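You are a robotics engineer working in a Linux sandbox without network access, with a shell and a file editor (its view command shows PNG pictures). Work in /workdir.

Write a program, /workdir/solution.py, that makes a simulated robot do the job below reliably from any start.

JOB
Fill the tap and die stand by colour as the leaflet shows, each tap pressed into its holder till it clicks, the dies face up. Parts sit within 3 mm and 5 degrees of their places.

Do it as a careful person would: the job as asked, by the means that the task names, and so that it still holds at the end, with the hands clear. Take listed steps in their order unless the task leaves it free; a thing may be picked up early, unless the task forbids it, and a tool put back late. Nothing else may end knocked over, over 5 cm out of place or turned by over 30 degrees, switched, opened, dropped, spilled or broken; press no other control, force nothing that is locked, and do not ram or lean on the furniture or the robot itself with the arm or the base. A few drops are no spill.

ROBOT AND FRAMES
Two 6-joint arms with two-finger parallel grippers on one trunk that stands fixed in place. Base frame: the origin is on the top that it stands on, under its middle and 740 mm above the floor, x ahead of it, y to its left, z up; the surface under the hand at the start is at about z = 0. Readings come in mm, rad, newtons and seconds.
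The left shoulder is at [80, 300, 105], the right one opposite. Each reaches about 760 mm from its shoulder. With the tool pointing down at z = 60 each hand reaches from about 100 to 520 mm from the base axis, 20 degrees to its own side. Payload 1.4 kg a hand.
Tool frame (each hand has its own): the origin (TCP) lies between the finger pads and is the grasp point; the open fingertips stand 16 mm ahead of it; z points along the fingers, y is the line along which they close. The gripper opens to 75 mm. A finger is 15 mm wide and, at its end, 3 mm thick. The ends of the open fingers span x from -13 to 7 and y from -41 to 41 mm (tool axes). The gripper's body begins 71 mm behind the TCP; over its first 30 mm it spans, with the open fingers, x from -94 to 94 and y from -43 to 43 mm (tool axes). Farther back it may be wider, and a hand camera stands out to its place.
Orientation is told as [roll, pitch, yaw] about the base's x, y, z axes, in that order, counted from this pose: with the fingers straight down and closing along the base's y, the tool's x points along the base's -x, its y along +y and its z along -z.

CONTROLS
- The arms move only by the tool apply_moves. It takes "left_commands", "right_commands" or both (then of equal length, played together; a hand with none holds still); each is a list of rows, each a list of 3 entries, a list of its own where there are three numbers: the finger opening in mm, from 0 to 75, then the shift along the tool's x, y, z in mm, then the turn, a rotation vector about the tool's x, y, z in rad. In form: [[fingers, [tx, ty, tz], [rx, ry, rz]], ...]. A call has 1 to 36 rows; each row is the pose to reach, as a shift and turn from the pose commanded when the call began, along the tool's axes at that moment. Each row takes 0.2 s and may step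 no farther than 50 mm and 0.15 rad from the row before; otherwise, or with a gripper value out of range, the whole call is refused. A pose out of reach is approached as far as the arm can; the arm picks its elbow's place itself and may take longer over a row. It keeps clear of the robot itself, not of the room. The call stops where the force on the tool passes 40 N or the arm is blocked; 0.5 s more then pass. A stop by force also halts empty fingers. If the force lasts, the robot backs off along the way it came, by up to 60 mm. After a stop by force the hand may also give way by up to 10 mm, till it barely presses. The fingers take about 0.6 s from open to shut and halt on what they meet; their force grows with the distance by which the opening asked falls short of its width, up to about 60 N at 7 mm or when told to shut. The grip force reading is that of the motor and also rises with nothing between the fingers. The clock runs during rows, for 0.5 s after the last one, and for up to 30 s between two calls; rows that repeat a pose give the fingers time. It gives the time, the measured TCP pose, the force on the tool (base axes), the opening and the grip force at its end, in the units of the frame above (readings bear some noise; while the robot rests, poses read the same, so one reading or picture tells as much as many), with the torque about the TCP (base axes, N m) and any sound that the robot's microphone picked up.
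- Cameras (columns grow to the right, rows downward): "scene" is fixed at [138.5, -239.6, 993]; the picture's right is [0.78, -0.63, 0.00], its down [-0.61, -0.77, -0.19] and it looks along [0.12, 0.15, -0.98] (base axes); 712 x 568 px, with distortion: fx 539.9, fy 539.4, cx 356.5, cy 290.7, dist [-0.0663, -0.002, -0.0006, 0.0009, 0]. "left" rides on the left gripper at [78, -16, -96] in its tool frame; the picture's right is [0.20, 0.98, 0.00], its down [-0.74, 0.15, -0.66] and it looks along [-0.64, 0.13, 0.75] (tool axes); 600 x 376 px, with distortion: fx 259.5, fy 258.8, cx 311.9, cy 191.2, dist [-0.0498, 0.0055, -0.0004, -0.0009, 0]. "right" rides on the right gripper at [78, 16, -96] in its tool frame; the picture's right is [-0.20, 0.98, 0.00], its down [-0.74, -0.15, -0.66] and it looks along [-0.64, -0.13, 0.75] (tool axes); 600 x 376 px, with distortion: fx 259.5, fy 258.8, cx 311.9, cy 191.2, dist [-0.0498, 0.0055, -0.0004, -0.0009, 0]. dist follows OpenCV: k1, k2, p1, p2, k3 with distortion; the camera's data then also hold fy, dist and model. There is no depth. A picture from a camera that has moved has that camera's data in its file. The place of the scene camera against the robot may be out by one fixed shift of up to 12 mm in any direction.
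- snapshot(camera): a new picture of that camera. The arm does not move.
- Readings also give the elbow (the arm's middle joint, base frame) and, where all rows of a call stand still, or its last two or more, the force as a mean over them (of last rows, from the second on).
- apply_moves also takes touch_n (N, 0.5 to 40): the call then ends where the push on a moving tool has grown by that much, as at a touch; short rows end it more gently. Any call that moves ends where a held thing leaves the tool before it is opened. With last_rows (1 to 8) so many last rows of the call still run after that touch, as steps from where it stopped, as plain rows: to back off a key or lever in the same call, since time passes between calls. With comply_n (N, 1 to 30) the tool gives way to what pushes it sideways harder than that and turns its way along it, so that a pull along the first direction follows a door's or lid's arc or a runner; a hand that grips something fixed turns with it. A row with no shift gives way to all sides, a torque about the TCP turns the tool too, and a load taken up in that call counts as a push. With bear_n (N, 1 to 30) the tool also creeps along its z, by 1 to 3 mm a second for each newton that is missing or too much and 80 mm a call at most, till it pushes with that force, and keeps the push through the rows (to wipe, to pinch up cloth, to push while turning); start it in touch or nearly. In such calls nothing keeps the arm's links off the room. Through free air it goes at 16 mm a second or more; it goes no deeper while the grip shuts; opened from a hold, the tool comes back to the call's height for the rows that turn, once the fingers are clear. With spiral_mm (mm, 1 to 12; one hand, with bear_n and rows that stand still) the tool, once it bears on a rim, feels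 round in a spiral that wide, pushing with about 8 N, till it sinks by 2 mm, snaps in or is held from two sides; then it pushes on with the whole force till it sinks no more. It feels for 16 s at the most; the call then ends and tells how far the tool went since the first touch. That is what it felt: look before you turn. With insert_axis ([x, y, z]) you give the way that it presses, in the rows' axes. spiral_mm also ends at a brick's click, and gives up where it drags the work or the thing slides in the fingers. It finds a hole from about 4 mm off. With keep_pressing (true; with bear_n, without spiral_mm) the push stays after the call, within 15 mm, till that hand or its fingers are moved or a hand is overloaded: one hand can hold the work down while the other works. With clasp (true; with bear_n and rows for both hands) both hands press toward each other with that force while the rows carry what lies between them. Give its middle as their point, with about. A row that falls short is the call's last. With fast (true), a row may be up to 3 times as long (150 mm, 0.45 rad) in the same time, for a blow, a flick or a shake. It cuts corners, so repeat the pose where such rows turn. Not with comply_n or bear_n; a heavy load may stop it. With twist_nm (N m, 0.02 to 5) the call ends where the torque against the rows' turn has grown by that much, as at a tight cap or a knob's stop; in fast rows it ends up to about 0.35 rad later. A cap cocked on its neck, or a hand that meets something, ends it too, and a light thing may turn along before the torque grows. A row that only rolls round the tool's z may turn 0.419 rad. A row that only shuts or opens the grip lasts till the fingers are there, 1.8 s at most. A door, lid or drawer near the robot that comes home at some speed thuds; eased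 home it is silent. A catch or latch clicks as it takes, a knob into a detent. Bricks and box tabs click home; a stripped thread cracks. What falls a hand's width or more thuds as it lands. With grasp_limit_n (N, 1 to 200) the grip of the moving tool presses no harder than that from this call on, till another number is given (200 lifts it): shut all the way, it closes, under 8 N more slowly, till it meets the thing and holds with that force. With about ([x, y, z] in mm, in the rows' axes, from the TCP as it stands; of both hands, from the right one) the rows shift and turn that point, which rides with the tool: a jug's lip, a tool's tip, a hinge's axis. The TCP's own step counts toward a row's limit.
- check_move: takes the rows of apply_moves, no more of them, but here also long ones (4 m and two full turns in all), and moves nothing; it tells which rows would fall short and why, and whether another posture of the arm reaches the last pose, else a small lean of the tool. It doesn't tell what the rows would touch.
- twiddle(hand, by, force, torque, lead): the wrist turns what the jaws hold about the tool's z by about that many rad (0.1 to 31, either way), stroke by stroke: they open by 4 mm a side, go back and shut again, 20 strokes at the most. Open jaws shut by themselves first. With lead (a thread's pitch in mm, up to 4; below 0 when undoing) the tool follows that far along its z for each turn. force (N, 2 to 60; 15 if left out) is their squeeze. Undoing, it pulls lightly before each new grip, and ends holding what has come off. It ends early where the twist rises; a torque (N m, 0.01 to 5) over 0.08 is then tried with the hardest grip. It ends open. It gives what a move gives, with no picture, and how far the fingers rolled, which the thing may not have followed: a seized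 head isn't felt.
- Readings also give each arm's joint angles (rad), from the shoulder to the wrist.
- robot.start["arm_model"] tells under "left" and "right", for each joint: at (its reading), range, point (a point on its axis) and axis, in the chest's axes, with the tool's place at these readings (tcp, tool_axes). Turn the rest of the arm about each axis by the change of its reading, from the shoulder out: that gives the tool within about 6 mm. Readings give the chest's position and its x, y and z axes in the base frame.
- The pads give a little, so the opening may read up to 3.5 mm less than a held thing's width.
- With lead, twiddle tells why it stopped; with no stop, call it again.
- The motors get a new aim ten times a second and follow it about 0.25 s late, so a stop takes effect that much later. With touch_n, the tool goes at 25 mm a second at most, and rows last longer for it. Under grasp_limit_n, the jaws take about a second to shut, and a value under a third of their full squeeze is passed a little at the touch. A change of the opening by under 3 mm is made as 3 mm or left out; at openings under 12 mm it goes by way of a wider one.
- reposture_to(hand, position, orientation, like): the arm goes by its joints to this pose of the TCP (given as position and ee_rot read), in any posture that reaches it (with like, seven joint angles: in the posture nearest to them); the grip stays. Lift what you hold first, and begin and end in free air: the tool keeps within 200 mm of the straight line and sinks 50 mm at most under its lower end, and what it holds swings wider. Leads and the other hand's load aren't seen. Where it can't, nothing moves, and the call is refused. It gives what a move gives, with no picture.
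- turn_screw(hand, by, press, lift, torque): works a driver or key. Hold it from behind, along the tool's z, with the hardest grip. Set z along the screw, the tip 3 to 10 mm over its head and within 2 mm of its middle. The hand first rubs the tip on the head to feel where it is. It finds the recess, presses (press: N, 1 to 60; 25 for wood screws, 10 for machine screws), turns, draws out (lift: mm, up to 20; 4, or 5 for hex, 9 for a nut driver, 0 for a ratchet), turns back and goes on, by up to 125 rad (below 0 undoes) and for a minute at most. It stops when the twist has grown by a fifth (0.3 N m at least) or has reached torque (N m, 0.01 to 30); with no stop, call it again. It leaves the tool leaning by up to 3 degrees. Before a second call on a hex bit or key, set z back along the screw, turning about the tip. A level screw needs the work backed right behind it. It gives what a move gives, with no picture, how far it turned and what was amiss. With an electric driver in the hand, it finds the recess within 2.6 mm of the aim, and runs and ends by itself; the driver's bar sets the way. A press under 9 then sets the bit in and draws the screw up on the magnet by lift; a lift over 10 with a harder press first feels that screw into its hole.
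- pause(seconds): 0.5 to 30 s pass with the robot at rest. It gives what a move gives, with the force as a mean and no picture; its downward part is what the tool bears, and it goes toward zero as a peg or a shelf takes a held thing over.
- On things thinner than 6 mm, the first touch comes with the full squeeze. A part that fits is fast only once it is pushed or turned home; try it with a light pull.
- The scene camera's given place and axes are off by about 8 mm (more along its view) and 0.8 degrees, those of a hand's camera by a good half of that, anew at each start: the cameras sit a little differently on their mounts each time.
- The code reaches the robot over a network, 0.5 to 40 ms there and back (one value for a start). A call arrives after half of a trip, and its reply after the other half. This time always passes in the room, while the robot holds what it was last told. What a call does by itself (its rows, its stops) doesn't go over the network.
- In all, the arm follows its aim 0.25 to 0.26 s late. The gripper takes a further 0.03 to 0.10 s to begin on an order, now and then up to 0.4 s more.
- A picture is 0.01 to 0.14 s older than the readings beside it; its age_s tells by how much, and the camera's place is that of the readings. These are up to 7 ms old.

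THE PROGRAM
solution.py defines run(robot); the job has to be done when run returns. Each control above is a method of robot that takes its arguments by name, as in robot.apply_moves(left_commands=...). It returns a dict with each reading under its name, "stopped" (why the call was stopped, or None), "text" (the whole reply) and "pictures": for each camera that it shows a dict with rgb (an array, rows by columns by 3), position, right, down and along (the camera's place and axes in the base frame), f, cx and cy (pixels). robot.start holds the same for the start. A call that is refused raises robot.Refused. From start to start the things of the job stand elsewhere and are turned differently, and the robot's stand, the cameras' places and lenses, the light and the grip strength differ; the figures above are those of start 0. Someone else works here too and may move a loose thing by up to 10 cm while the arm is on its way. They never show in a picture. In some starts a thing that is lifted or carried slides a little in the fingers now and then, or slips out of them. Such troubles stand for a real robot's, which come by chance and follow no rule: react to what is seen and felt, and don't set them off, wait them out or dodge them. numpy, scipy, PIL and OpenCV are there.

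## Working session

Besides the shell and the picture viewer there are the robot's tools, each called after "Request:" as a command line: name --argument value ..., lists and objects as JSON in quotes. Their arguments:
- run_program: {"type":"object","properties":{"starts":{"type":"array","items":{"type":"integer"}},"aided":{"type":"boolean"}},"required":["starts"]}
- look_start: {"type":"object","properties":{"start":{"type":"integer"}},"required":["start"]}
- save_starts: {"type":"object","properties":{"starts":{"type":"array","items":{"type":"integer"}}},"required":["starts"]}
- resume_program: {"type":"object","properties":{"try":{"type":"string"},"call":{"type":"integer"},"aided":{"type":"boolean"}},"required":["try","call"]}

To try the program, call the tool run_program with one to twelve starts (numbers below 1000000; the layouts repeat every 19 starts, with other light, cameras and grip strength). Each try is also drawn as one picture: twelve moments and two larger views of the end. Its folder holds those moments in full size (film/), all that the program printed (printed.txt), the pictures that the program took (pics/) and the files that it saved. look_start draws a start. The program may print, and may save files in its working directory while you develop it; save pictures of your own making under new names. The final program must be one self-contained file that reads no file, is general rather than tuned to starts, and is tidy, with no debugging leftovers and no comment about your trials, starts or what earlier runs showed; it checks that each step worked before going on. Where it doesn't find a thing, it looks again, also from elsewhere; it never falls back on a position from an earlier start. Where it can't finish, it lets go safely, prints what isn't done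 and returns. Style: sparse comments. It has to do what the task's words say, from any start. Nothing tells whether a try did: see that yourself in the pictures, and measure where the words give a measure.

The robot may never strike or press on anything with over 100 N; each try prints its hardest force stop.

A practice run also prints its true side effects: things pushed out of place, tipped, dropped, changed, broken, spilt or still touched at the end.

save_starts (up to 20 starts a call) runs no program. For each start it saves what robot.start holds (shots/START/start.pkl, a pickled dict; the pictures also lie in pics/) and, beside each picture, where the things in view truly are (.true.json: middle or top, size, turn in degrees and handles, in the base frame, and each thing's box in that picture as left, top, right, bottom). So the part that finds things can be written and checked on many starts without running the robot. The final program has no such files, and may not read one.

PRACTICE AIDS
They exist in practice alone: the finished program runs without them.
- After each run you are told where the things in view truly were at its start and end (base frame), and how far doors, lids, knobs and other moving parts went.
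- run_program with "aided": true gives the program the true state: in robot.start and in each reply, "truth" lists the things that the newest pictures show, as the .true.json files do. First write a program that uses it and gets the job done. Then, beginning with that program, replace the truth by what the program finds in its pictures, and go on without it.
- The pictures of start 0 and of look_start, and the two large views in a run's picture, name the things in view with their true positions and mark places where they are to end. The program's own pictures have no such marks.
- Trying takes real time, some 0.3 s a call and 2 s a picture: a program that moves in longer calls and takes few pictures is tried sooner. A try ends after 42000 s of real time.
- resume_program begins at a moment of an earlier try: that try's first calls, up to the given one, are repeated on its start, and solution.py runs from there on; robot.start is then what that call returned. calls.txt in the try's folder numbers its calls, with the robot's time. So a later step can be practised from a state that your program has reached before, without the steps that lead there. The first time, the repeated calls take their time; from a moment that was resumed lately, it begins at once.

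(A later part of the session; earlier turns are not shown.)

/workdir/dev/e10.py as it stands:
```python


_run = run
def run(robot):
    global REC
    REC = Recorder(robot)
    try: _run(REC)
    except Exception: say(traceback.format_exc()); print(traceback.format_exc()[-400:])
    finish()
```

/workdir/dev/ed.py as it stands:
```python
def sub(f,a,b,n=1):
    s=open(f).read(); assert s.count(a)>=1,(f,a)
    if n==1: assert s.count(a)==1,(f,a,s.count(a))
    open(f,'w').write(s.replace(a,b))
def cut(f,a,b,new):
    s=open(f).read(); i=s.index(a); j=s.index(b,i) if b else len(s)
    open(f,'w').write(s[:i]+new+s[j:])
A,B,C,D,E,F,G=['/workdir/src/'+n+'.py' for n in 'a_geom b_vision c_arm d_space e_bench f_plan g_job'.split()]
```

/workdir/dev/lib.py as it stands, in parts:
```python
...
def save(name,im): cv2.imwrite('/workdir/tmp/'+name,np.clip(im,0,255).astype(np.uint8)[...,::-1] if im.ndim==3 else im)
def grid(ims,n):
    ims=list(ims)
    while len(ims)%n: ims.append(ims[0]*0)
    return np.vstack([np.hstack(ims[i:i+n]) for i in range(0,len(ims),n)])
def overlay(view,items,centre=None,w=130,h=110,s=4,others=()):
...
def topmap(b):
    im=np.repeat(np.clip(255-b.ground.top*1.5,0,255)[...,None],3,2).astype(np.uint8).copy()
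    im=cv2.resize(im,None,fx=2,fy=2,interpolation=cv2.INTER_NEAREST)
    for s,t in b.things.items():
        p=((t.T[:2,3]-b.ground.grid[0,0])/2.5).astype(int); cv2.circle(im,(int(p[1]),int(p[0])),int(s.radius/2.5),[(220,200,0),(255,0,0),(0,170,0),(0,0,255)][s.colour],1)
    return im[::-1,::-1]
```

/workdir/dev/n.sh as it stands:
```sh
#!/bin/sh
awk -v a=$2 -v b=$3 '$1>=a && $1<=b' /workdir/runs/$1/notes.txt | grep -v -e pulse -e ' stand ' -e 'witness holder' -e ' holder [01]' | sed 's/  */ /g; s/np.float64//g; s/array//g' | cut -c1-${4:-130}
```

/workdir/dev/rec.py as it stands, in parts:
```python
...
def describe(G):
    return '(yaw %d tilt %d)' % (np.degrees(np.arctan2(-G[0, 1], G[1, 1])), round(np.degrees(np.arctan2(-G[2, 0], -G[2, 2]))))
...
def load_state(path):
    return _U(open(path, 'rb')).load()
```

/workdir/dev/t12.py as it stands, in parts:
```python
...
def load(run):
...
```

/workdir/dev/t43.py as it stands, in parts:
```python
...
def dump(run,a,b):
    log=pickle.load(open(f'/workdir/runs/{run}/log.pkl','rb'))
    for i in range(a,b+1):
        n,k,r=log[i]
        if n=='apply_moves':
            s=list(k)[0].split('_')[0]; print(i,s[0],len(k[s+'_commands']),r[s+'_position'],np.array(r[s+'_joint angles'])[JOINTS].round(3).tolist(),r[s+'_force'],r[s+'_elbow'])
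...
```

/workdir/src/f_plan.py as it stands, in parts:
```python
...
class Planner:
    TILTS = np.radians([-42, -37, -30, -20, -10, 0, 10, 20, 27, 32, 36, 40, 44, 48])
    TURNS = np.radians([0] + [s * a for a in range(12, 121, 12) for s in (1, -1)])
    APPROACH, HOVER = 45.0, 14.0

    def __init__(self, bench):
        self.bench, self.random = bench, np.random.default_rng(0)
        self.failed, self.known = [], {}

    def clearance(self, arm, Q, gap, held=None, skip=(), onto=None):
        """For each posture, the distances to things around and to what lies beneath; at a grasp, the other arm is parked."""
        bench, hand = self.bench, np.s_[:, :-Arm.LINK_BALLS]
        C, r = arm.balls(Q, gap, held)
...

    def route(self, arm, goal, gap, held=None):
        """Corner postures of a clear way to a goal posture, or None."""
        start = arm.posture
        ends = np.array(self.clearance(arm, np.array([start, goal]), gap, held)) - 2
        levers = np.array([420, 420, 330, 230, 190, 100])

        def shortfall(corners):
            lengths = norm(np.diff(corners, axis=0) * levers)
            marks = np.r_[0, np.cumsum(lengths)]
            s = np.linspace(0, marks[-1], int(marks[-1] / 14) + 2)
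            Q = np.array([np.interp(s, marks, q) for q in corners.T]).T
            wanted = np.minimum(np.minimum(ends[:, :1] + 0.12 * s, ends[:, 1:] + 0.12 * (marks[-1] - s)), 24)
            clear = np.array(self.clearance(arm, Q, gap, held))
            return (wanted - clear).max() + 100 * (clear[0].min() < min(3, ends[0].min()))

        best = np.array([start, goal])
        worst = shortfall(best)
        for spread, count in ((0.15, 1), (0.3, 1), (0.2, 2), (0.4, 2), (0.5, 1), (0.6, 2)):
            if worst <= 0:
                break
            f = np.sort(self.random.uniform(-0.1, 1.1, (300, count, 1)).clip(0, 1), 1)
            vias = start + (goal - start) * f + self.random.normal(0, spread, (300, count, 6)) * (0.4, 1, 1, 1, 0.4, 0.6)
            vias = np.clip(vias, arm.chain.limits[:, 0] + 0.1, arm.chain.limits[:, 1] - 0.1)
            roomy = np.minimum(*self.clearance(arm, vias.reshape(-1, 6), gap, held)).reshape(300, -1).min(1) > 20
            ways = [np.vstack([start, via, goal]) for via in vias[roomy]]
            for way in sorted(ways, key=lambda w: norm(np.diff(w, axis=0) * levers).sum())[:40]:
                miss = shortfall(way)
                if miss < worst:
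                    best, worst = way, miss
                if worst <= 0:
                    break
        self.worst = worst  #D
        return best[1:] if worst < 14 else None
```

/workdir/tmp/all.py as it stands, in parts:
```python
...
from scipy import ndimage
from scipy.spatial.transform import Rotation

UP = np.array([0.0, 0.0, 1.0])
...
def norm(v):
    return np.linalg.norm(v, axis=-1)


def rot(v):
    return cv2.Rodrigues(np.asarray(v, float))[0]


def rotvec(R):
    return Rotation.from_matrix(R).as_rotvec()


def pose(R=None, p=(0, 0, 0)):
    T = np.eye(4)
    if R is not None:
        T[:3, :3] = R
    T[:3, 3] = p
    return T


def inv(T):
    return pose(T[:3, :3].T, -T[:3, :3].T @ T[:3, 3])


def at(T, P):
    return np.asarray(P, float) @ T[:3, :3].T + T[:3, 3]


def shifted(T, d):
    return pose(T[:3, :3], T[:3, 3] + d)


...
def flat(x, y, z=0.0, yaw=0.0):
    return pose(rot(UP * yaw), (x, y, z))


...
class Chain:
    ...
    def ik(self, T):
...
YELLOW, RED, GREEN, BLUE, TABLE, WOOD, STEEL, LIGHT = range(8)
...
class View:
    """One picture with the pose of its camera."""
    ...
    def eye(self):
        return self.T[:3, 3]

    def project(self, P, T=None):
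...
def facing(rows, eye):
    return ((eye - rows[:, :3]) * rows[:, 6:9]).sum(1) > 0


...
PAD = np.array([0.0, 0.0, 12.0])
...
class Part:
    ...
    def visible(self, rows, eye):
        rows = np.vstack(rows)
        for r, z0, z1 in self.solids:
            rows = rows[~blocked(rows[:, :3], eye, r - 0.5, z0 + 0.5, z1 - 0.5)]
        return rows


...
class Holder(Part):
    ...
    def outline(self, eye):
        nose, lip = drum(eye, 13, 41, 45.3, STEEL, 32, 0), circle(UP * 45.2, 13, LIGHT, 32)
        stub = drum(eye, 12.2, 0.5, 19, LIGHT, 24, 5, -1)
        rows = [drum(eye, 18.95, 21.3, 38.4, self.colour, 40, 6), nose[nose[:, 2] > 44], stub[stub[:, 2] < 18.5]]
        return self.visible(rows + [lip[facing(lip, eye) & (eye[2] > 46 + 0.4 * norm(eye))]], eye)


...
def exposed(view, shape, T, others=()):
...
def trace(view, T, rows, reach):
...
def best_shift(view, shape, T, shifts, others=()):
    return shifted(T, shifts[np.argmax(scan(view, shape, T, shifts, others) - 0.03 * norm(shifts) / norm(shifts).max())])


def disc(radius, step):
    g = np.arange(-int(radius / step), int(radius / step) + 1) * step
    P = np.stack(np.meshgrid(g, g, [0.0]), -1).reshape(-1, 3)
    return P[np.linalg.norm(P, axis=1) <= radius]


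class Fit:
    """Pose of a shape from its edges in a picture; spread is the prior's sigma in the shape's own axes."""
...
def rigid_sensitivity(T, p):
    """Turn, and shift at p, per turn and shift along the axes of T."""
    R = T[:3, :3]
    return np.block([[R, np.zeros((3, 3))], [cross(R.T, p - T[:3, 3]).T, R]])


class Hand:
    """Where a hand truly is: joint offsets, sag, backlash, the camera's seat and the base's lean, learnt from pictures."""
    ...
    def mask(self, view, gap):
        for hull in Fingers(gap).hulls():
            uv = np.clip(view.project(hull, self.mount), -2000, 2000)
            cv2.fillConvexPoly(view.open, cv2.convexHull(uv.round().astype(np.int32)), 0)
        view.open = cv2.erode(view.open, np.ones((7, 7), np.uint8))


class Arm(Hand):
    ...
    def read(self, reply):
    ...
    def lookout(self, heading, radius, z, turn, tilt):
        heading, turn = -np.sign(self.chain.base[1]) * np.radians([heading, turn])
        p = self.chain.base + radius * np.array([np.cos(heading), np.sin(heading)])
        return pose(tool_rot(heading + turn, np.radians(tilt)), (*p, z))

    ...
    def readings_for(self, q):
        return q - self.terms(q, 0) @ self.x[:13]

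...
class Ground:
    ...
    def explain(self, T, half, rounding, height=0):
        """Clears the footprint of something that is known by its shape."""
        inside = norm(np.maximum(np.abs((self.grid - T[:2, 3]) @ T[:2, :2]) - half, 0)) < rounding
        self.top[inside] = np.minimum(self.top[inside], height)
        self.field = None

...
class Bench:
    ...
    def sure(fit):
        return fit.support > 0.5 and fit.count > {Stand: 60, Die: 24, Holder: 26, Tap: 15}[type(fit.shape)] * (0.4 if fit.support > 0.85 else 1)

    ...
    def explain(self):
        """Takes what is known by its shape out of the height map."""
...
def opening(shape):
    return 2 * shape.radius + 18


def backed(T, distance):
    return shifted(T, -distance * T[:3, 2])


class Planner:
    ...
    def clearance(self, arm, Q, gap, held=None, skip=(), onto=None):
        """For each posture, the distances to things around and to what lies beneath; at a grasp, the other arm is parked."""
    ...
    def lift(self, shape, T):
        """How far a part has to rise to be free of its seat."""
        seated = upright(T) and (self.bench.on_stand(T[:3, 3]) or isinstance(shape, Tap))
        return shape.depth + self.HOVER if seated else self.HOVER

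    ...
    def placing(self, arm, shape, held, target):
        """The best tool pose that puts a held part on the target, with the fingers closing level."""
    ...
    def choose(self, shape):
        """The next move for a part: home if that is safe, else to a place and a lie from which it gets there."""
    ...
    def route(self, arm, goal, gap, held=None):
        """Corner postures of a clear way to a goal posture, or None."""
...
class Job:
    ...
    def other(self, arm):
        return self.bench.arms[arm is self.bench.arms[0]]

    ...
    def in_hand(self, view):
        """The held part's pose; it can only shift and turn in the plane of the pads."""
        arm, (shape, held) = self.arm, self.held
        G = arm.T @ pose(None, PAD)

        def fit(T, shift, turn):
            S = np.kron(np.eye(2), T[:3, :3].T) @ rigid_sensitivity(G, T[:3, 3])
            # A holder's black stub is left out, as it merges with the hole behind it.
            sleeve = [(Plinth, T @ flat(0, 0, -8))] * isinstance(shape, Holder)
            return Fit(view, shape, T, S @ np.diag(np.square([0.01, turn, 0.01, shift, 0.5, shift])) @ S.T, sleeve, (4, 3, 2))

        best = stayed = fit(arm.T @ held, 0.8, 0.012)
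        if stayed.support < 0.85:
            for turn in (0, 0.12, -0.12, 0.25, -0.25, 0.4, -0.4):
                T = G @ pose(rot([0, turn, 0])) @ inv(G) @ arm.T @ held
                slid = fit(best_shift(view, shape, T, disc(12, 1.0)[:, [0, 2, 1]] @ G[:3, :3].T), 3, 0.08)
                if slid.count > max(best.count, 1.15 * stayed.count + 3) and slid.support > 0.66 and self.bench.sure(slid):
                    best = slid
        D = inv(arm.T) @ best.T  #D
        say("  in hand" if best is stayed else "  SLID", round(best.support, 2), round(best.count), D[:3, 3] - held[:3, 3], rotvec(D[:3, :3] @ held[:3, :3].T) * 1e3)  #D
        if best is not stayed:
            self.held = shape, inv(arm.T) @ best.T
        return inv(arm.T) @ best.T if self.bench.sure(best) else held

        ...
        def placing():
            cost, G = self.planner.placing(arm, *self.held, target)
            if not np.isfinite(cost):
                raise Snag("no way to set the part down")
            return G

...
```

View /workdir/tmp/a.png

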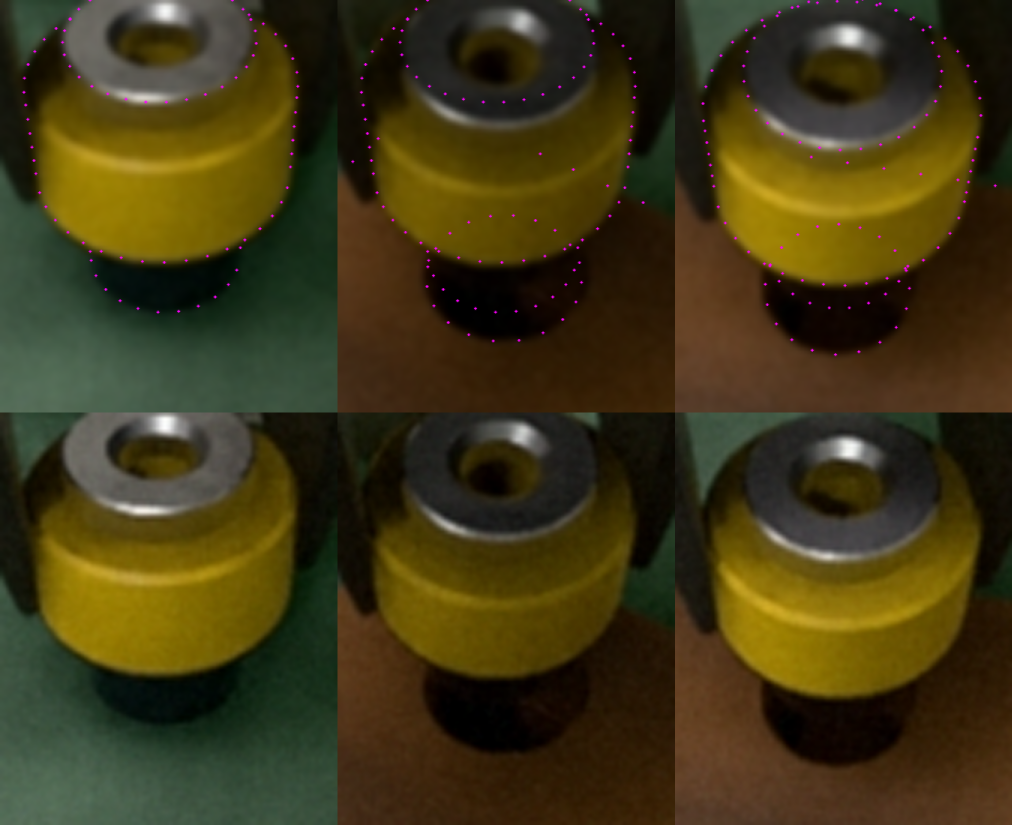

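```bash
cd /workdir && export OMP_NUM_THREADS=1 OPENBLAS_NUM_THREADS=1 && cat > dev/t54.py <<'EOF'
exec(open('/workdir/dev/lib.py').read())
# cache in-hand pictures
out=[]
for d in sorted(glob.glob('/workdir/runs/01[78]_*')+glob.glob('/workdir/runs/02[1-9]_*')):
    if not os.path.exists(d+'/log.pkl'): continue
    log=pickle.load(open(d+'/log.pkl','rb')); shown=pickle.load(open(d+'/shown.pkl','rb'))
    job=load_state(sorted(glob.glob(d+'/state_*.pkl'))[0]); arms={a.side:a for a in job.bench.arms}
    last=None;k=0
    for n,tag,T,items in shown:
        if tag not in('seat','gripped'): continue
        side,pic=list(log[n][2]['pictures'].items())[0]; arm=arms[side]
        gap=[r[side+'_finger_gap'] for _,_,r in log[:n] if side+'_finger_gap' in r][-1]
        tool=T@inv(arm.mount); held=inv(tool)@items[0][1]
        k=0 if tag=='gripped' else k+1
        if k<=2: out.append(dict(run=d[-8:],n=n,tag=tag,pic={a:b for a,b in pic.items()},T=T,mount=arm.mount,gap=gap,name=items[0][0],prior=held if tag=='gripped' else last,held=held))
        if tag=='gripped': last=held
pickle.dump(out,open('/workdir/tmp/inhand.pkl','wb')); print(len(out))
EOF
python3 dev/t54.py; cat > dev/t55.py <<'EOF'
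exec(open('/workdir/dev/lib.py').read())
data=pickle.load(open('/workdir/tmp/inhand.pkl','rb'))
S={s.name:s for s in [k(c) for k in (Die,Holder,Tap) for c in range(4)]}
res=[]
for r in data:
    if sys.argv[1] not in r['name']: continue
    view=View(r['pic']); view.T=r['T']; shape=S[r['name']]; held=r['prior']
    class H: mount=r['mount']
    Hand.mask(H,view,r['gap']); tool=view.T@inv(r['mount']); G=tool@pose(None,PAD)
    def fit(T, shift, turn):
        Sx = np.kron(np.eye(2), T[:3, :3].T) @ rigid_sensitivity(G, T[:3, 3])
        sleeve = [(Plinth, T @ flat(0, 0, -8))] * isinstance(shape, Holder)
        return Fit(view, shape, T, Sx @ np.diag(np.square([0.01, turn, 0.01, shift, 0.5, shift])) @ Sx.T, sleeve, (4, 3, 2))
    st=fit(tool@held,0.8,0.012); best=st
    if st.support<0.85:
        best=max((fit(best_shift(view, shape, G @ pose(rot([0, turn, 0])) @ inv(G) @ tool @ held, disc(12, 1.0)[:, [0, 2, 1]] @ G[:3, :3].T), 3, 0.08) for turn in (0, 0.12, -0.12, 0.25, -0.25, 0.4, -0.4)),key=lambda f:f.count)
    D=inv(tool)@best.T
    res.append((st.support,r['run'],r['n'],r['name'],round(st.count),round(best.support,2),round(best.count),(D-held)[:3,3].round(1),round(rotvec(D[:3,:3]@held[:3,:3].T)[1]*1e3)))
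print(len(res),'support pct',np.percentile([r[0] for r in res],[5,10,25,50,75]))
for r in sorted(res,key=lambda r:-r[6]/(r[4]+3))[:int(sys.argv[2])]: print('%.2f'%r[0],*r[1:])
EOF
python3 dev/t55.py holder 22 & python3 dev/t55.py die 16 > tmp/o1.txt; wait; cat tmp/o1.txt;  python3 dev/t55.py tap 8
```

```text
492
167 support pct [0.4  0.51 0.61 0.76 0.84]
0.29 start288 228 red holder 15 0.97 55 [-10.4   0.1   1.1] -330
0.30 start288 231 red holder 16 0.9 52 [-10.5   0.1   0.7] -342
0.33 start292 216 yellow holder 16 0.54 30 [-5.5  0.1  0.4] -182
0.37 start292 219 yellow holder 18 0.54 30 [-5.   0.3 -1.7] -199
0.68 start258 287 green holder 29 0.73 44 [ 0.2 -0.1  4.7] 4
0.68 start258 282 green holder 30 0.74 45 [ 0.3 -0.2  4.7] 5
0.34 start258 262 green holder 13 0.5 21 [ 0.4 -0.6  6.9] 145
0.59 start293 249 red holder 29 0.78 39 [-4.1 -0.   0.6] -124
0.59 start293 252 red holder 29 0.8 39 [-3.9 -0.1  0.5] -122
0.53 start253 284 blue holder 20 0.55 28 [-0.1  0.3 -0.6] -14
0.43 start257 317 blue holder 16 0.54 23 [ 1.4 -0.9  4.5] 132
0.52 start253 219 red holder 26 0.7 35 [-2.7  0.2  0.4] -86
0.60 start253 214 red holder 29 0.76 38 [-2.8  0.2  0.6] -85
0.41 start253 185 yellow holder 15 0.5 21 [ 1.6 -0.4  7.6] 196
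0.58 start253 290 blue holder 22 0.57 29 [-0.1  0.2 -0.3] -12
0.41 start299 199 red holder 16 0.54 22 [1.3 0.  0.6] 65
0.49 start264 366 blue holder 19 0.59 25 [ 1.1 -0.9  4. ] 108
0.51 start292 193 yellow holder 19 0.61 25 [-0.2 -0.7  5.6] 109
0.57 start230 270 blue holder 31 0.69 38 [-0.7 -0.6  4.8] 52
0.44 start292 548 green holder 24 0.51 29 [-1.8 -1.   6.9] 57
0.55 start294 277 green holder 29 0.65 34 [-2.5 -1.2  7.8] 61
0.61 start230 248 green holder 30 0.64 35 [-1.8 -0.8  6.5] 53
178 support pct [0.73 0.77 0.86 0.93 0.99]
0.77 start258 101 green die 34 0.93 39 [-0.8  0.   5.8] -72
0.77 start258 107 green die 35 0.95 40 [-0.5  0.1  5.6] -69
0.67 start230 167 yellow die 30 0.67 34 [-2.8 -0.7  7. ] 91
0.47 start230 170 yellow die 21 0.47 24 [ 0.9 -0.4  7.8] 300
0.78 start286 79 red die 37 0.81 40 [-3.   0.3  3.7] -31
0.73 start253 55 red die 31 0.77 33 [-1.7 -0.3  1.9] -29
0.85 start294 140 green die 38 0.84 39 [-0.6 -0.2  0.5] -14
0.83 start294 144 green die 37 0.82 38 [-0.8 -0.3  0.8] -16
0.81 start230 109 green die 36 0.81 37 [-0.4 -0.1  0.5] -7
0.82 start257 241 red die 36 0.86 37 [-1.3 -0.2  1.5] -25
0.69 start292 152 blue die 35 0.7 36 [ 0.2  0.  -0.2] 1
0.74 start253 89 green die 34 0.75 35 [-0.7 -0.1  0.8] -10
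0.79 start286 60 yellow die 34 0.82 35 [-1.7  0.3  1.8] -34
0.78 start289 85 red die 34 0.79 35 [-1.1 -0.   1.2] -21
0.76 start253 159 yellow die 33 0.76 34 [ 0.1  0.  -0.1] 2
1.00 start289 112 green die 51 1.0 51 [-0.1  0.1  0.1] -1
147 support pct [0.03 0.05 0.11 0.26 0.81]
0.02 start286 373 red tap 1 0.47 11 [-40.7   2.2  -2.6] -497
0.05 start288 321 yellow tap 2 0.35 13 [-40.4  -0.1  -1.9] -391
0.03 start293 376 red tap 1 0.26 10 [ 33.2   0.4 -10.8] 388
0.07 start299 311 yellow tap 3 0.62 15 [-48.2  -0.4  -5.4] -667
0.09 start299 314 yellow tap 3 0.62 15 [-48.7  -0.1  -5.3] -678
0.05 start286 334 yellow tap 2 0.4 12 [-44.5   0.6  -3.4] -560
0.06 start294 445 green tap 2 0.3 12 [4.6 2.3 0.2] -58
0.09 start258 442 red tap 3 0.34 14 [-12.2   0.5  -5.6] -22<string>:49: DeprecationWarning: Pickle, copy, and deepcopy support will be removed from itertools in Python 3.14.
```

```bash
cd /workdir && export OMP_NUM_THREADS=1 OPENBLAS_NUM_THREADS=1 && cat > dev/t56.py <<'EOF'
exec(open('/workdir/dev/lib.py').read())
data=[r for r in pickle.load(open('/workdir/tmp/inhand.pkl','rb')) if 'holder' in r['name']]
S={s.name:s for s in [Holder(c) for c in range(4)]}
import collections
st=collections.defaultdict(list); ims=[]
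for r in data:
    view=View(r['pic']); view.T=r['T']; shape=S[r['name']]
    class H: mount=r['mount']
    Hand.mask(H,view,r['gap']); T=view.T@inv(r['mount'])@r['held']
    rows=exposed(view,shape,T,[(Plinth, T @ flat(0, 0, -8))])[0]
    g=np.where(rows[:,9]==STEEL,'nose',np.where(rows[:,9]==LIGHT,'lip',np.where(rows[:,2]>38.3,'top',np.where(rows[:,2]<21.4,'bottom','limb'))))
    for mode in (0,1):
        R=rows.copy()
        if mode: R[:,10]=0
        q,n,w=trace(view,T,R,2); e=((view.project(at(T,R[:,:3]))-q)*n).sum(1)
        for k in set(g): st[k,mode].append((((np.abs(e)<1)*w)[g==k].mean(),(g==k).sum(),np.average(e[g==k],weights=w[g==k]+1e-6)))
    if (r['run'],r['n']) in [('start258',262),('start257',317),('start253',185),('start299',199),('start292',548),('start264',366),('start258',282),('start294',277)]:
        ims.append(overlay(view,[(shape,T)],T[:3,3]+UP*22,w=100,h=120,s=3,others=[(Plinth, T @ flat(0, 0, -8))]))
for k in sorted(st): a=np.array(st[k]); print(k,len(a),a.mean(0),np.percentile(a[:,0],[10,50]),a[:,2].std())
save('a.png',grid(ims,4))
EOF
python3 dev/t56.py
```

```text
(np.str_('bottom'), 0) 167 [ 0.85 15.45 -0.07] [0.59 0.92] 0.17753007090936238
(np.str_('bottom'), 1) 167 [ 0.98 15.45  0.01] [0.93 1.  ] 0.1141858691595406
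(np.str_('limb'), 0) 103 [ 0.84  1.68 -0.11] [0.25 1.  ] 0.3633820951903516
(np.str_('limb'), 1) 103 [ 0.98  1.68 -0.12] [1. 1.] 0.3269591082512205
(np.str_('lip'), 0) 144 [ 0.9  13.34  0.12] [0.77 0.92] 0.15947443471679087
(np.str_('lip'), 1) 144 [ 0.91 13.34  0.12] [0.79 0.92] 0.14299723349895957
(np.str_('nose'), 0) 167 [ 0.66 15.08  0.17] [0.03 0.86] 0.5694342441947671
(np.str_('nose'), 1) 167 [ 0.86 15.08  0.01] [0.68 0.9 ] 0.2630651091579734
(np.str_('top'), 0) 167 [ 0.4   7.15 -0.06] [0.05 0.38] 0.5607050937553288
(np.str_('top'), 1) 167 [ 0.81  7.15 -0.25] [0.6  0.83] 0.3294134436185433
```

View /workdir/tmp/a.png

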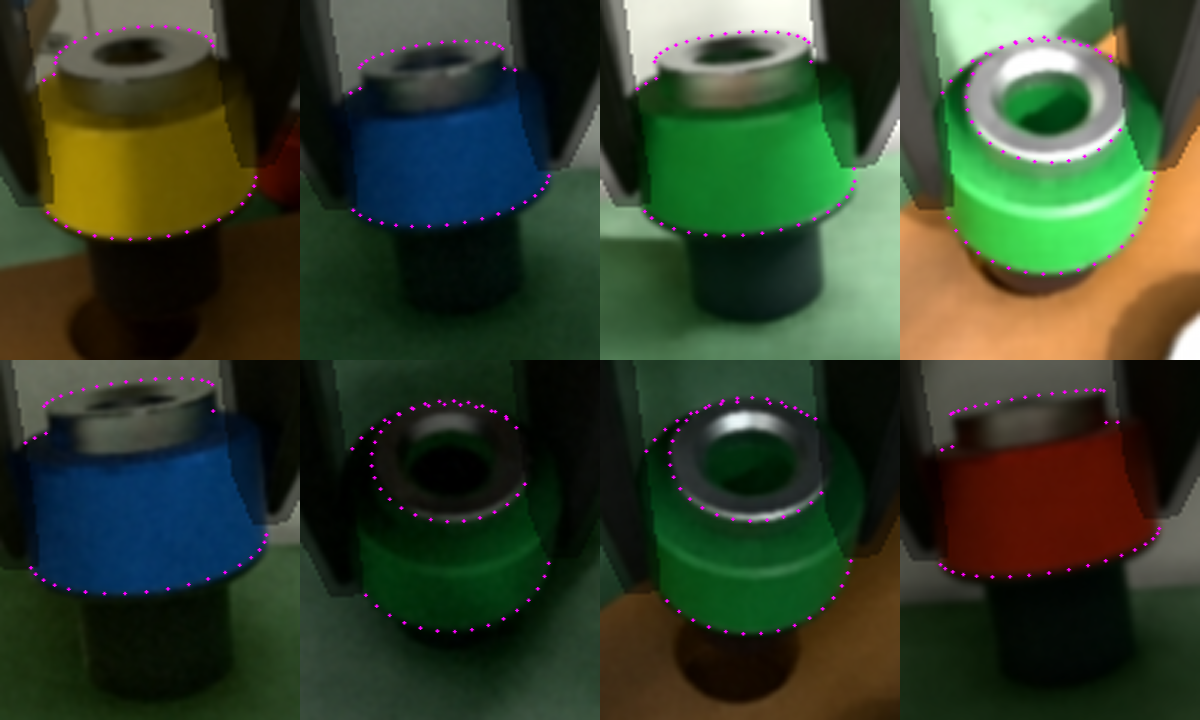

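```bash
cd /workdir && export OMP_NUM_THREADS=1 OPENBLAS_NUM_THREADS=1 && cat > tmp/x.py <<'EOF'
exec(open('/workdir/dev/ed.py').read())
sub(B,'''        return self.visible(rows + [lip[facing(lip, eye) & (eye[2] > 46 + 0.4 * norm(eye))]], eye)
''','''        rows = self.visible(rows + [lip[facing(lip, eye) & (eye[2] > 46 + 0.4 * norm(eye))]], eye)
        # Between the fingers its top is shaded, so any step in colour has to do.
        rows[(rows[:, 2] > 38) & (norm(eye - UP * self.mark) < 150), 10] = 0
        return rows
''')
EOF
python3 tmp/x.py; python3 dev/t55.py holder 20
```

```text
167 support pct [0.62 0.7  0.81 0.88 0.93]
0.42 start288 231 red holder 22 0.91 52 [-10.4   0.2   0.6] -341
0.50 start258 287 green holder 27 0.89 53 [ 0.3 -0.2  4.4] 0
0.48 start288 228 red holder 26 0.9 51 [-10.3   0.1   0.8] -332
0.49 start258 282 green holder 27 0.87 52 [ 0.2 -0.2  4.4] -2
0.61 start292 216 yellow holder 30 0.9 50 [-5.7 -0.1  0.7] -181
0.39 start289 275 blue holder 16 0.64 26 [ 3.1 -0.1 -1.5] 87
0.62 start292 219 yellow holder 32 0.83 46 [-5.4 -0.1  0.5] -178
0.59 start258 262 green holder 23 0.62 33 [-10.1   0.   10. ] -213
0.71 start293 252 red holder 35 0.87 43 [-3.6 -0.2  0.1] -124
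0.83 start289 218 red holder 29 0.68 35 [-2.6 -0.2  1.2] -95
0.71 start293 249 red holder 36 0.76 42 [-6.3  0.  -1.7] -266
0.80 start289 220 red holder 28 0.65 33 [-1.9 -0.2  0.8] -85
0.70 start299 282 blue holder 38 0.78 43 [-0.6 -0.2  3.4] 31
0.82 start253 219 red holder 41 0.94 46 [-2.7  0.2  0.3] -87
0.63 start258 309 blue holder 25 0.52 29 [-11.9  -0.3  12. ] -296
0.81 start253 214 red holder 41 0.92 45 [-2.8  0.2  0.4] -88
0.72 start253 190 yellow holder 27 0.8 30 [ 2.   0.8 -1.8] 30
0.71 start253 281 blue holder 28 0.58 31 [-5.3 -0.4  3.9] -172
0.69 start289 293 blue holder 37 0.75 40 [ 0.7 -0.3  2.2] 50
0.61 start299 172 yellow holder 31 0.58 34 [-6.3  0.1  0.2] -205
```

```bash
cd /workdir && export OMP_NUM_THREADS=1 OPENBLAS_NUM_THREADS=1 && cat > tmp/x.py <<'EOF'
exec(open('/workdir/dev/ed.py').read())
cut(G,"        if stayed.support < 0.85:","        D = inv(arm.T) @ best.T  #D",'''        if stayed.support < 0.87:
            turned = (G @ pose(rot([0, turn, 0])) @ inv(G) @ arm.T @ held for turn in (0, 0.12, -0.12, 0.25, -0.25, 0.4, -0.4))
            shifts = disc(12, 1.0)[:, [0, 2, 1]] @ G[:3, :3].T
            slid = max((fit(best_shift(view, shape, T, shifts), 3, 0.08) for T in turned), key=lambda f: f.count * f.support)
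            gain = 1.0 if slid.support > max(0.8, stayed.support + 0.08) else 1.15 if slid.support > 0.68 else 1.7
            if slid.count > gain * stayed.count + 3 and self.bench.sure(slid):
                best = slid
''')
EOF
python3 tmp/x.py; sh dev/n.sh 022_start292 108 137 | grep -v -e spot -e 'at grasp'; sh dev/n.sh 021_start286 158 180| grep -v -e spot -e 'at grasp'; ls runs/022_start292/*.pkl | head -20 | tr '\n' ' '; cat dev/t36.py
```

```text
 108 lower -9 [ 0.5 1.3 -4. ] 6.2
 111 TRUE green banded die [248.0, -182.0, 31.0] tilt 0 [22.0, 40.0]
 112 seated? green die 0.88 57 1.0 0.7 0.9
 112 blue die left (yaw 145 tilt -20) 14.8 [ 105. -105. 0.]
 113 SNAG no clear way
 113 TRUE blue banded die [8.0, 100.0, 11.0] tilt 0 [0.0, 22.0]
 113 blue die left (yaw -82 tilt 40) 17.5 [345. 150. 0.]
 121 gap 54.3 50.3
 122 in hand 0.93 27 [-0.1 0.2 0.3] [ 3. -2.4 -2.6]
 123 SNAG no clear way
 123 TRUE blue banded die [8.0, 98.0, 28.0] tilt 1 [16.0, 40.0]
 124 SNAG no clear way
 124 TRUE blue banded die [9.0, 99.0, 52.0] tilt 1 [40.0, 63.0]
 125 SNAG no clear way
 125 TRUE blue banded die [9.0, 99.0, 76.0] tilt 1 [64.0, 87.0]
 126 SNAG no clear way
 126 TRUE blue banded die [9.0, 99.0, 79.0] tilt 1 [68.0, 91.0]
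 127 SNAG no clear way
 127 TRUE blue banded die [9.0, 99.0, 82.0] tilt 1 [70.0, 93.0]
 130 in hand 0.97 28 [ 0.2 -0.1 -0.1] [-0.1 2.6 0.2]
 136 TRUE blue banded die [394.0, 181.0, 11.0] tilt 0 [0.0, 22.0]
 136 blue die right (yaw 31 tilt 32) 11.1 [ 105. -105. 0.]
 158 seated? green die 1.0 48 1.0 0.6 1.1
 158 blue die left (yaw -156 tilt 44) 15.6 [ 165. -105. 0.]
 167 gap 54.6 51.1
 168 in hand 0.93 27 [0.2 0.2 0. ] [-14.1 8.9 13.8]
 169 SNAG no clear way
 169 TRUE blue banded die [32.0, 103.0, 27.0] tilt 0 [16.0, 38.0]
 173 SLID 0.89 33 [ 9.2 -0. 1. ] [ 14.2 68.1 -12.7]
 180 TRUE blue banded die [162.0, -107.0, 11.0] tilt 0 [0.0, 22.0]
 180 blue die right (yaw 61 tilt 0) 2.2 [ 298.9 -256.6 22. ]
runs/022_start292/log.pkl runs/022_start292/shown.pkl runs/022_start292/state_112.pkl runs/022_start292/state_185.pkl runs/022_start292/state_42.pkl runs/022_start292/state_512.pkl runs/022_start292/state_540.pkl runs/022_start292/state_569.pkl runs/022_start292/state_596.pkl runs/022_start292/state_634.pkl runs/022_start292/state_65.pkl runs/022_start292/state_672.pkl runs/022_start292/state_711.pkl runs/022_start292/state_90.pkl exec(open('/workdir/dev/lib.py').read())
import multiprocessing as mp
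def fresh(n):
    job=load_state(f'/workdir/tmp/b{n}.pkl'); b=job.bench
    for s in b.shapes: s.__init__(s.colour)
    job.planner=Planner(b); return job
def one(n):
    job=fresh(n); b=job.bench; p=job.planner; out=[]; t=time.time()
    for k in range(3):
        todo=[s for s in b.shapes[4*k:4*k+4] if s in b.things]; late=[]
        while todo:
            s=todo.pop(0); m=p.choose(s)
            if m.cost>15 and s not in late and todo: late.append(s); todo.append(s); continue
            out.append(s.name[0]+s.name.split()[1][0]+':'+(f'{m.arm.side[0]}{describe(m.grasp)[5:-1].replace(" tilt ","/")}' if m.arm else '')+f'={m.cost:.0f}'+('' if m.arm is None or b.on_stand(m.target[:3,3]) else '*'))
            b.things[s]=Thing(s,b.home(s))
    return f'{n} L{n%19} {time.time()-t:.0f}s '+' '.join(out)
if __name__=='__main__':
    with mp.get_context('fork').Pool(2) as P:
        for o in P.imap(one,[int(a) for a in sys.argv[1:]]): print(o,flush=True)
```

```bash
cd /workdir && export OMP_NUM_THREADS=1 OPENBLAS_NUM_THREADS=1 && cat > dev/t57.py <<'EOF'
exec(open('/workdir/dev/lib.py').read())
run='/workdir/runs/022_start292/'
job=load_state(run+'state_112.pkl'); b=job.bench; p=job.planner; log=pickle.load(open(run+'log.pkl','rb'))
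s=b.shapes[3]; b.explain(); m=p.choose(s); arm=m.arm; print(describe(m.grasp),m.cost,m.target[:3,3],arm.side, arm.posture, job.other(arm).T[:3,3])
for a in b.arms: a.read(log[113][2])
def prof(start,goal,gap,held):
    Q=np.linspace(start,goal,12); c=np.array(p.clearance(arm,Q,gap,held)); print(start,goal); print(c.round())
goal=arm.chain.ik(backed(m.grasp,45)); prof(arm.posture,goal,75,None)
for k in range(3): t=time.time(); r=p.route(arm,goal,75); print(p.worst,time.time()-t)
p.failed.append(m.grasp); m=p.choose(s); print(describe(m.grasp),m.cost,m.target[:3,3])
for n in (123,125):
    for a in b.arms: a.read(log[n][2])
    b.things.pop(s,None); cost,G=p.placing(arm,s,m.held,m.target); goal=arm.chain.ik(shifted(G,UP*14)); print(describe(G)); prof(arm.posture,goal,55,(s,m.held))
    for k in range(2): t=time.time(); r=p.route(arm,goal,55,(s,m.held)); print(p.worst,time.time()-t)
save('a.png',topmap(b))
EOF
python3 dev/t57.py
```

```text
(yaw 145 tilt -20) 14.790635977215215 [ 105. -105.    0.] left [-0.08 -0.24  1.8   1.43  1.57  0.01] [ 225.11 -202.25   86.7 ]
[-0.08 -0.25  1.81  1.44  1.57  0.01] [ 2.43 -0.21  2.33  1.1   1.89 -1.31]
[[  9.  32.  19.  22.  27.  54.  10. -51. -90. -51.  -5.  22.]
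 [137. 124. 111.  99.  87.  76.  66.  56.  47.  38.  30.  22.]]
124.27339813707425 2.0071780681610107
20.812602996826172 2.0968987941741943
123.2370538482039 1.991849660873413
(yaw -82 tilt 40) 17.487626022203937 [345. 150.   0.]
(yaw -3 tilt 40)
[ 2.05 -0.73  2.73  0.53  1.92  0.5 ] [ 0.61 -0.11  2.42  0.24  1.9   0.44]
[[ 16.  -5. -22. -31. -25. -12. -12. -15. -12.  -7.  11.  30.]
 [-15. -12.  -9.  -7.  -6.  -5.  -5.  -6.  -7.  -9. -12. -16.]]
132.2618166795122 1.29048490524292
136.70671005851355 1.2148988246917725
(yaw -3 tilt 40)
[ 2.04 -0.77  2.55  0.73  1.92  0.5 ] [ 0.61 -0.11  2.42  0.24  1.9   0.44]
[[ 17.  -5. -23. -32. -27.  -9. -15. -15. -10.  -9.  11.  30.]
 [ 32.  31.  30.  28.  25.  21.  17.  12.   6.  -1.  -8. -16.]]
20.902976989746094 1.3724501132965088
126.82476806640625 1.242081880569458
```

View /workdir/tmp/a.png

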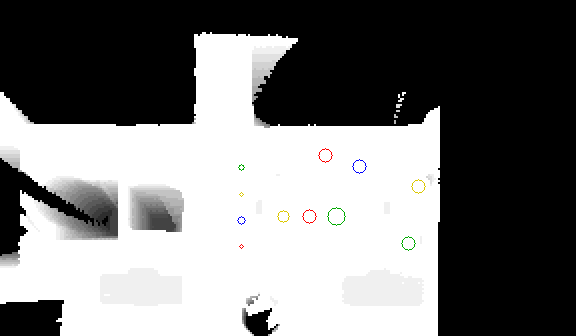

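```bash
cd /workdir && export OMP_NUM_THREADS=1 OPENBLAS_NUM_THREADS=1 && cp src/f_plan.py tmp/f_old.py && cat > tmp/x.py <<'EOF'
exec(open('/workdir/dev/ed.py').read())
sub(A,"from scipy.spatial.transform","from scipy.sparse.csgraph import dijkstra\nfrom scipy.spatial.transform")
cut(F,"    def route(self",None,'''    def route(self, arm, goal, gap, held=None):
        """Corner postures of a clear way to a goal posture, or None; the room that it wants grows with the distance from its ends."""
        nodes, limits = np.array([arm.posture, goal]), arm.chain.limits
        ends = np.array(self.clearance(arm, nodes, gap, held)) - 2

        def lacking(Q):
            wanted = np.minimum((ends[:, None] + 0.12 * norm((Q[:, None] - nodes[:2]) * self.LEVERS)).min(2), 24)
            clear = np.hstack([self.clearance(arm, part, gap, held) for part in np.array_split(Q, len(Q) // 2000 + 1)])
            return (wanted - clear).max(0) + 100 * (clear[0] < min(3, ends[0].min()))

        lack = np.full((2, 2), np.nan)
        for count in (0, 25, 60, 150, 300):
            if count:
                f = self.random.uniform(-0.2, 1.2, (6 * count, 1)).clip(0, 1)
                Q = nodes[0] + f * (goal - nodes[0]) + self.random.normal(0, self.random.uniform(0.05, 0.6, f.shape) * (0.4, 1, 1, 1, 0.5, 0.7))
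                Q = np.clip(Q, limits[:, 0] + 0.1, limits[:, 1] - 0.1)
                nodes = np.vstack([nodes, Q[lacking(Q) < 0][:count]])
                lack = np.pad(lack, (0, len(nodes) - len(lack)), constant_values=np.nan)
            lengths = norm((nodes[:, None] - nodes) * self.LEVERS)
            linked = lengths <= np.sort(lengths, 1)[:, min(7, len(nodes) - 1), None]
            linked[:2] |= lengths[:2] < (np.inf if count < 100 else 300)
            i, j = np.nonzero(np.triu((linked | linked.T) & np.isnan(lack), 1))
            if len(i):
                steps = (lengths[i, j] / 14).astype(int) + 2
                along = lacking(np.vstack([np.linspace(nodes[a], nodes[b], n) for a, b, n in zip(i, j, steps)]))
                lack[i, j] = lack[j, i] = np.maximum.reduceat(along, np.cumsum(steps) - steps).clip(0)
            before = dijkstra(np.where(lack < 14, lengths + 60 + 100 * lack, 0), indices=1, return_predecessors=True)[1]
            way = [0]
            while before[way[-1]] >= 0:
                way.append(before[way[-1]])
            self.worst = lack[way[:-1], way[1:]].max() if way[1:] else 100  #D
            if way[1:] and lack[way[:-1], way[1:]].max() <= count / 22:
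                return nodes[way[1:]]
        return None
''')
sub(F,"    APPROACH, HOVER = 45.0, 14.0\n","    LEVERS = np.array([420, 420, 330, 230, 190, 100])\n    APPROACH, HOVER = 45.0, 14.0\n")
EOF
python3 tmp/x.py; sed -i "s/print(p.worst,time.time()-t)/print(p.worst,None if r is None else len(r),time.time()-t)/; /print(start,goal)/s/; print(start,goal); print(c.round())//" dev/t57.py; python3 dev/t57.py
```

```text
(yaw 145 tilt -20) 14.790635977215215 [ 105. -105.    0.] left [-0.08 -0.24  1.8   1.43  1.57  0.01] [ 225.11 -202.25   86.7 ]
4.937801361083984 4 2.1984364986419678
0.18188115167293972 5 2.1962270736694336
2.0512391700244734 4 1.2683820724487305
(yaw -82 tilt 40) 17.487626022203937 [345. 150.   0.]
(yaw -3 tilt 40)
100 None 3.4089229106903076
100 None 3.364469051361084
(yaw -3 tilt 40)
0.0 8 3.7828683853149414
100 None 3.7349038124084473
```

```bash
cd /workdir && export OMP_NUM_THREADS=1 OPENBLAS_NUM_THREADS=1 && cat > tmp/x.py <<'EOF'
exec(open('/workdir/dev/ed.py').read())
sub(F,'''                Q = nodes[0] + f * (goal - nodes[0]) + self.random.normal(0, self.random.uniform(0.05, 0.6, f.shape) * (0.4, 1, 1, 1, 0.5, 0.7))
''','''                Q = nodes[0] + f * (goal - nodes[0])
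                Q += (arm.chain.ik(arm.lookout(0, 260, 210, 0, 15)) - Q) * self.random.uniform(-0.7, 1, f.shape).clip(0) * (0, 1, 1, 1, 1, 0)
                Q += self.random.normal(0, self.random.uniform(0.05, 0.45, f.shape) * (0.4, 1, 1, 1, 0.5, 0.7))
''')
EOF
python3 tmp/x.py; python3 dev/t57.py; cat > dev/t58.py <<'EOF'
exec(open('/workdir/dev/lib.py').read())
g=dict(globals()); exec(open('/workdir/tmp/f_old.py').read(),g)
R={'new':[], 'old':[]}
for d in sys.argv[1:]:
  for f in sorted(glob.glob(f'/workdir/runs/{d}/state_*.pkl'))[::2]:
    job=load_state(f); b=job.bench; p=job.planner; old=g['Planner'](b)
    todo=[s for s in b.shapes if s not in job.done and s in b.things]
    if not todo: continue
    s=todo[0]; m=p.choose(s)
    if not m.arm: continue
    arm=m.arm; o=job.other(arm); o.q=o.readings_for(o.chain.ik(o.parking))
    for leg in (0,1):
        if leg==0: goal,gap,held=arm.chain.ik(backed(m.grasp,45)),opening(s),None
        else:
            T=b.things.pop(s).T; arm.q=arm.readings_for(arm.chain.ik(shifted(m.grasp,UP*p.lift(s,T)))); gap,held=2*s.radius,(s,m.held)
            goal=arm.chain.ik(shifted(p.placing(arm,s,m.held,m.target)[1],UP*p.lift(s,m.target)))
        for k,P in (('new',p),('old',old)):
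            t=time.time(); r=P.route(arm,goal,gap,held)
            L=np.nan if r is None else norm(np.diff(np.vstack([arm.posture,r]),axis=0)*Planner.LEVERS).sum()/norm((goal-arm.posture)*Planner.LEVERS)
            R[k].append((max(P.worst,0),0 if r is None else len(r),L,time.time()-t))
for k in R: a=np.array(R[k]); print(k,len(a),'fail',np.isnan(a[:,2]).sum(),'mean',np.nanmean(a[a[:,0]<50],0),'max',np.nanmax(a[a[:,0]<50],0))
EOF
python3 dev/t58.py 022_start292 022_start294 021_start286 021_start290 018_start264 018_start257
```

```text
(yaw 145 tilt -20) 14.790635977215215 [ 105. -105.    0.] left [-0.08 -0.24  1.8   1.43  1.57  0.01] [ 225.11 -202.25   86.7 ]
6.042205810546875 3 2.7068629264831543
100 None 4.496748447418213
0.0 7 4.584218978881836
(yaw -82 tilt 40) 17.487626022203937 [345. 150.   0.]
(yaw -3 tilt 40)
0.5530206666815047 8 4.731498718261719
0.7520501102753343 6 4.473785400390625
(yaw -3 tilt 40)
0.4096972138658366 8 6.330137491226196
0.0 7 2.9482831954956055
new 72 fail 1 mean [0.1  1.97 1.18 0.39] max [5.67 6.   2.44 3.78]
old 72 fail 2 mean [0.16 1.99 1.13 0.44] max [5.67 3.   2.37 3.27]
```

```bash
cd /workdir && grep -c "def route" src/f_plan.py && sh dev/mk.sh dev/rec.py dev/e10.py
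```

```text
1
2184 solution.py
```

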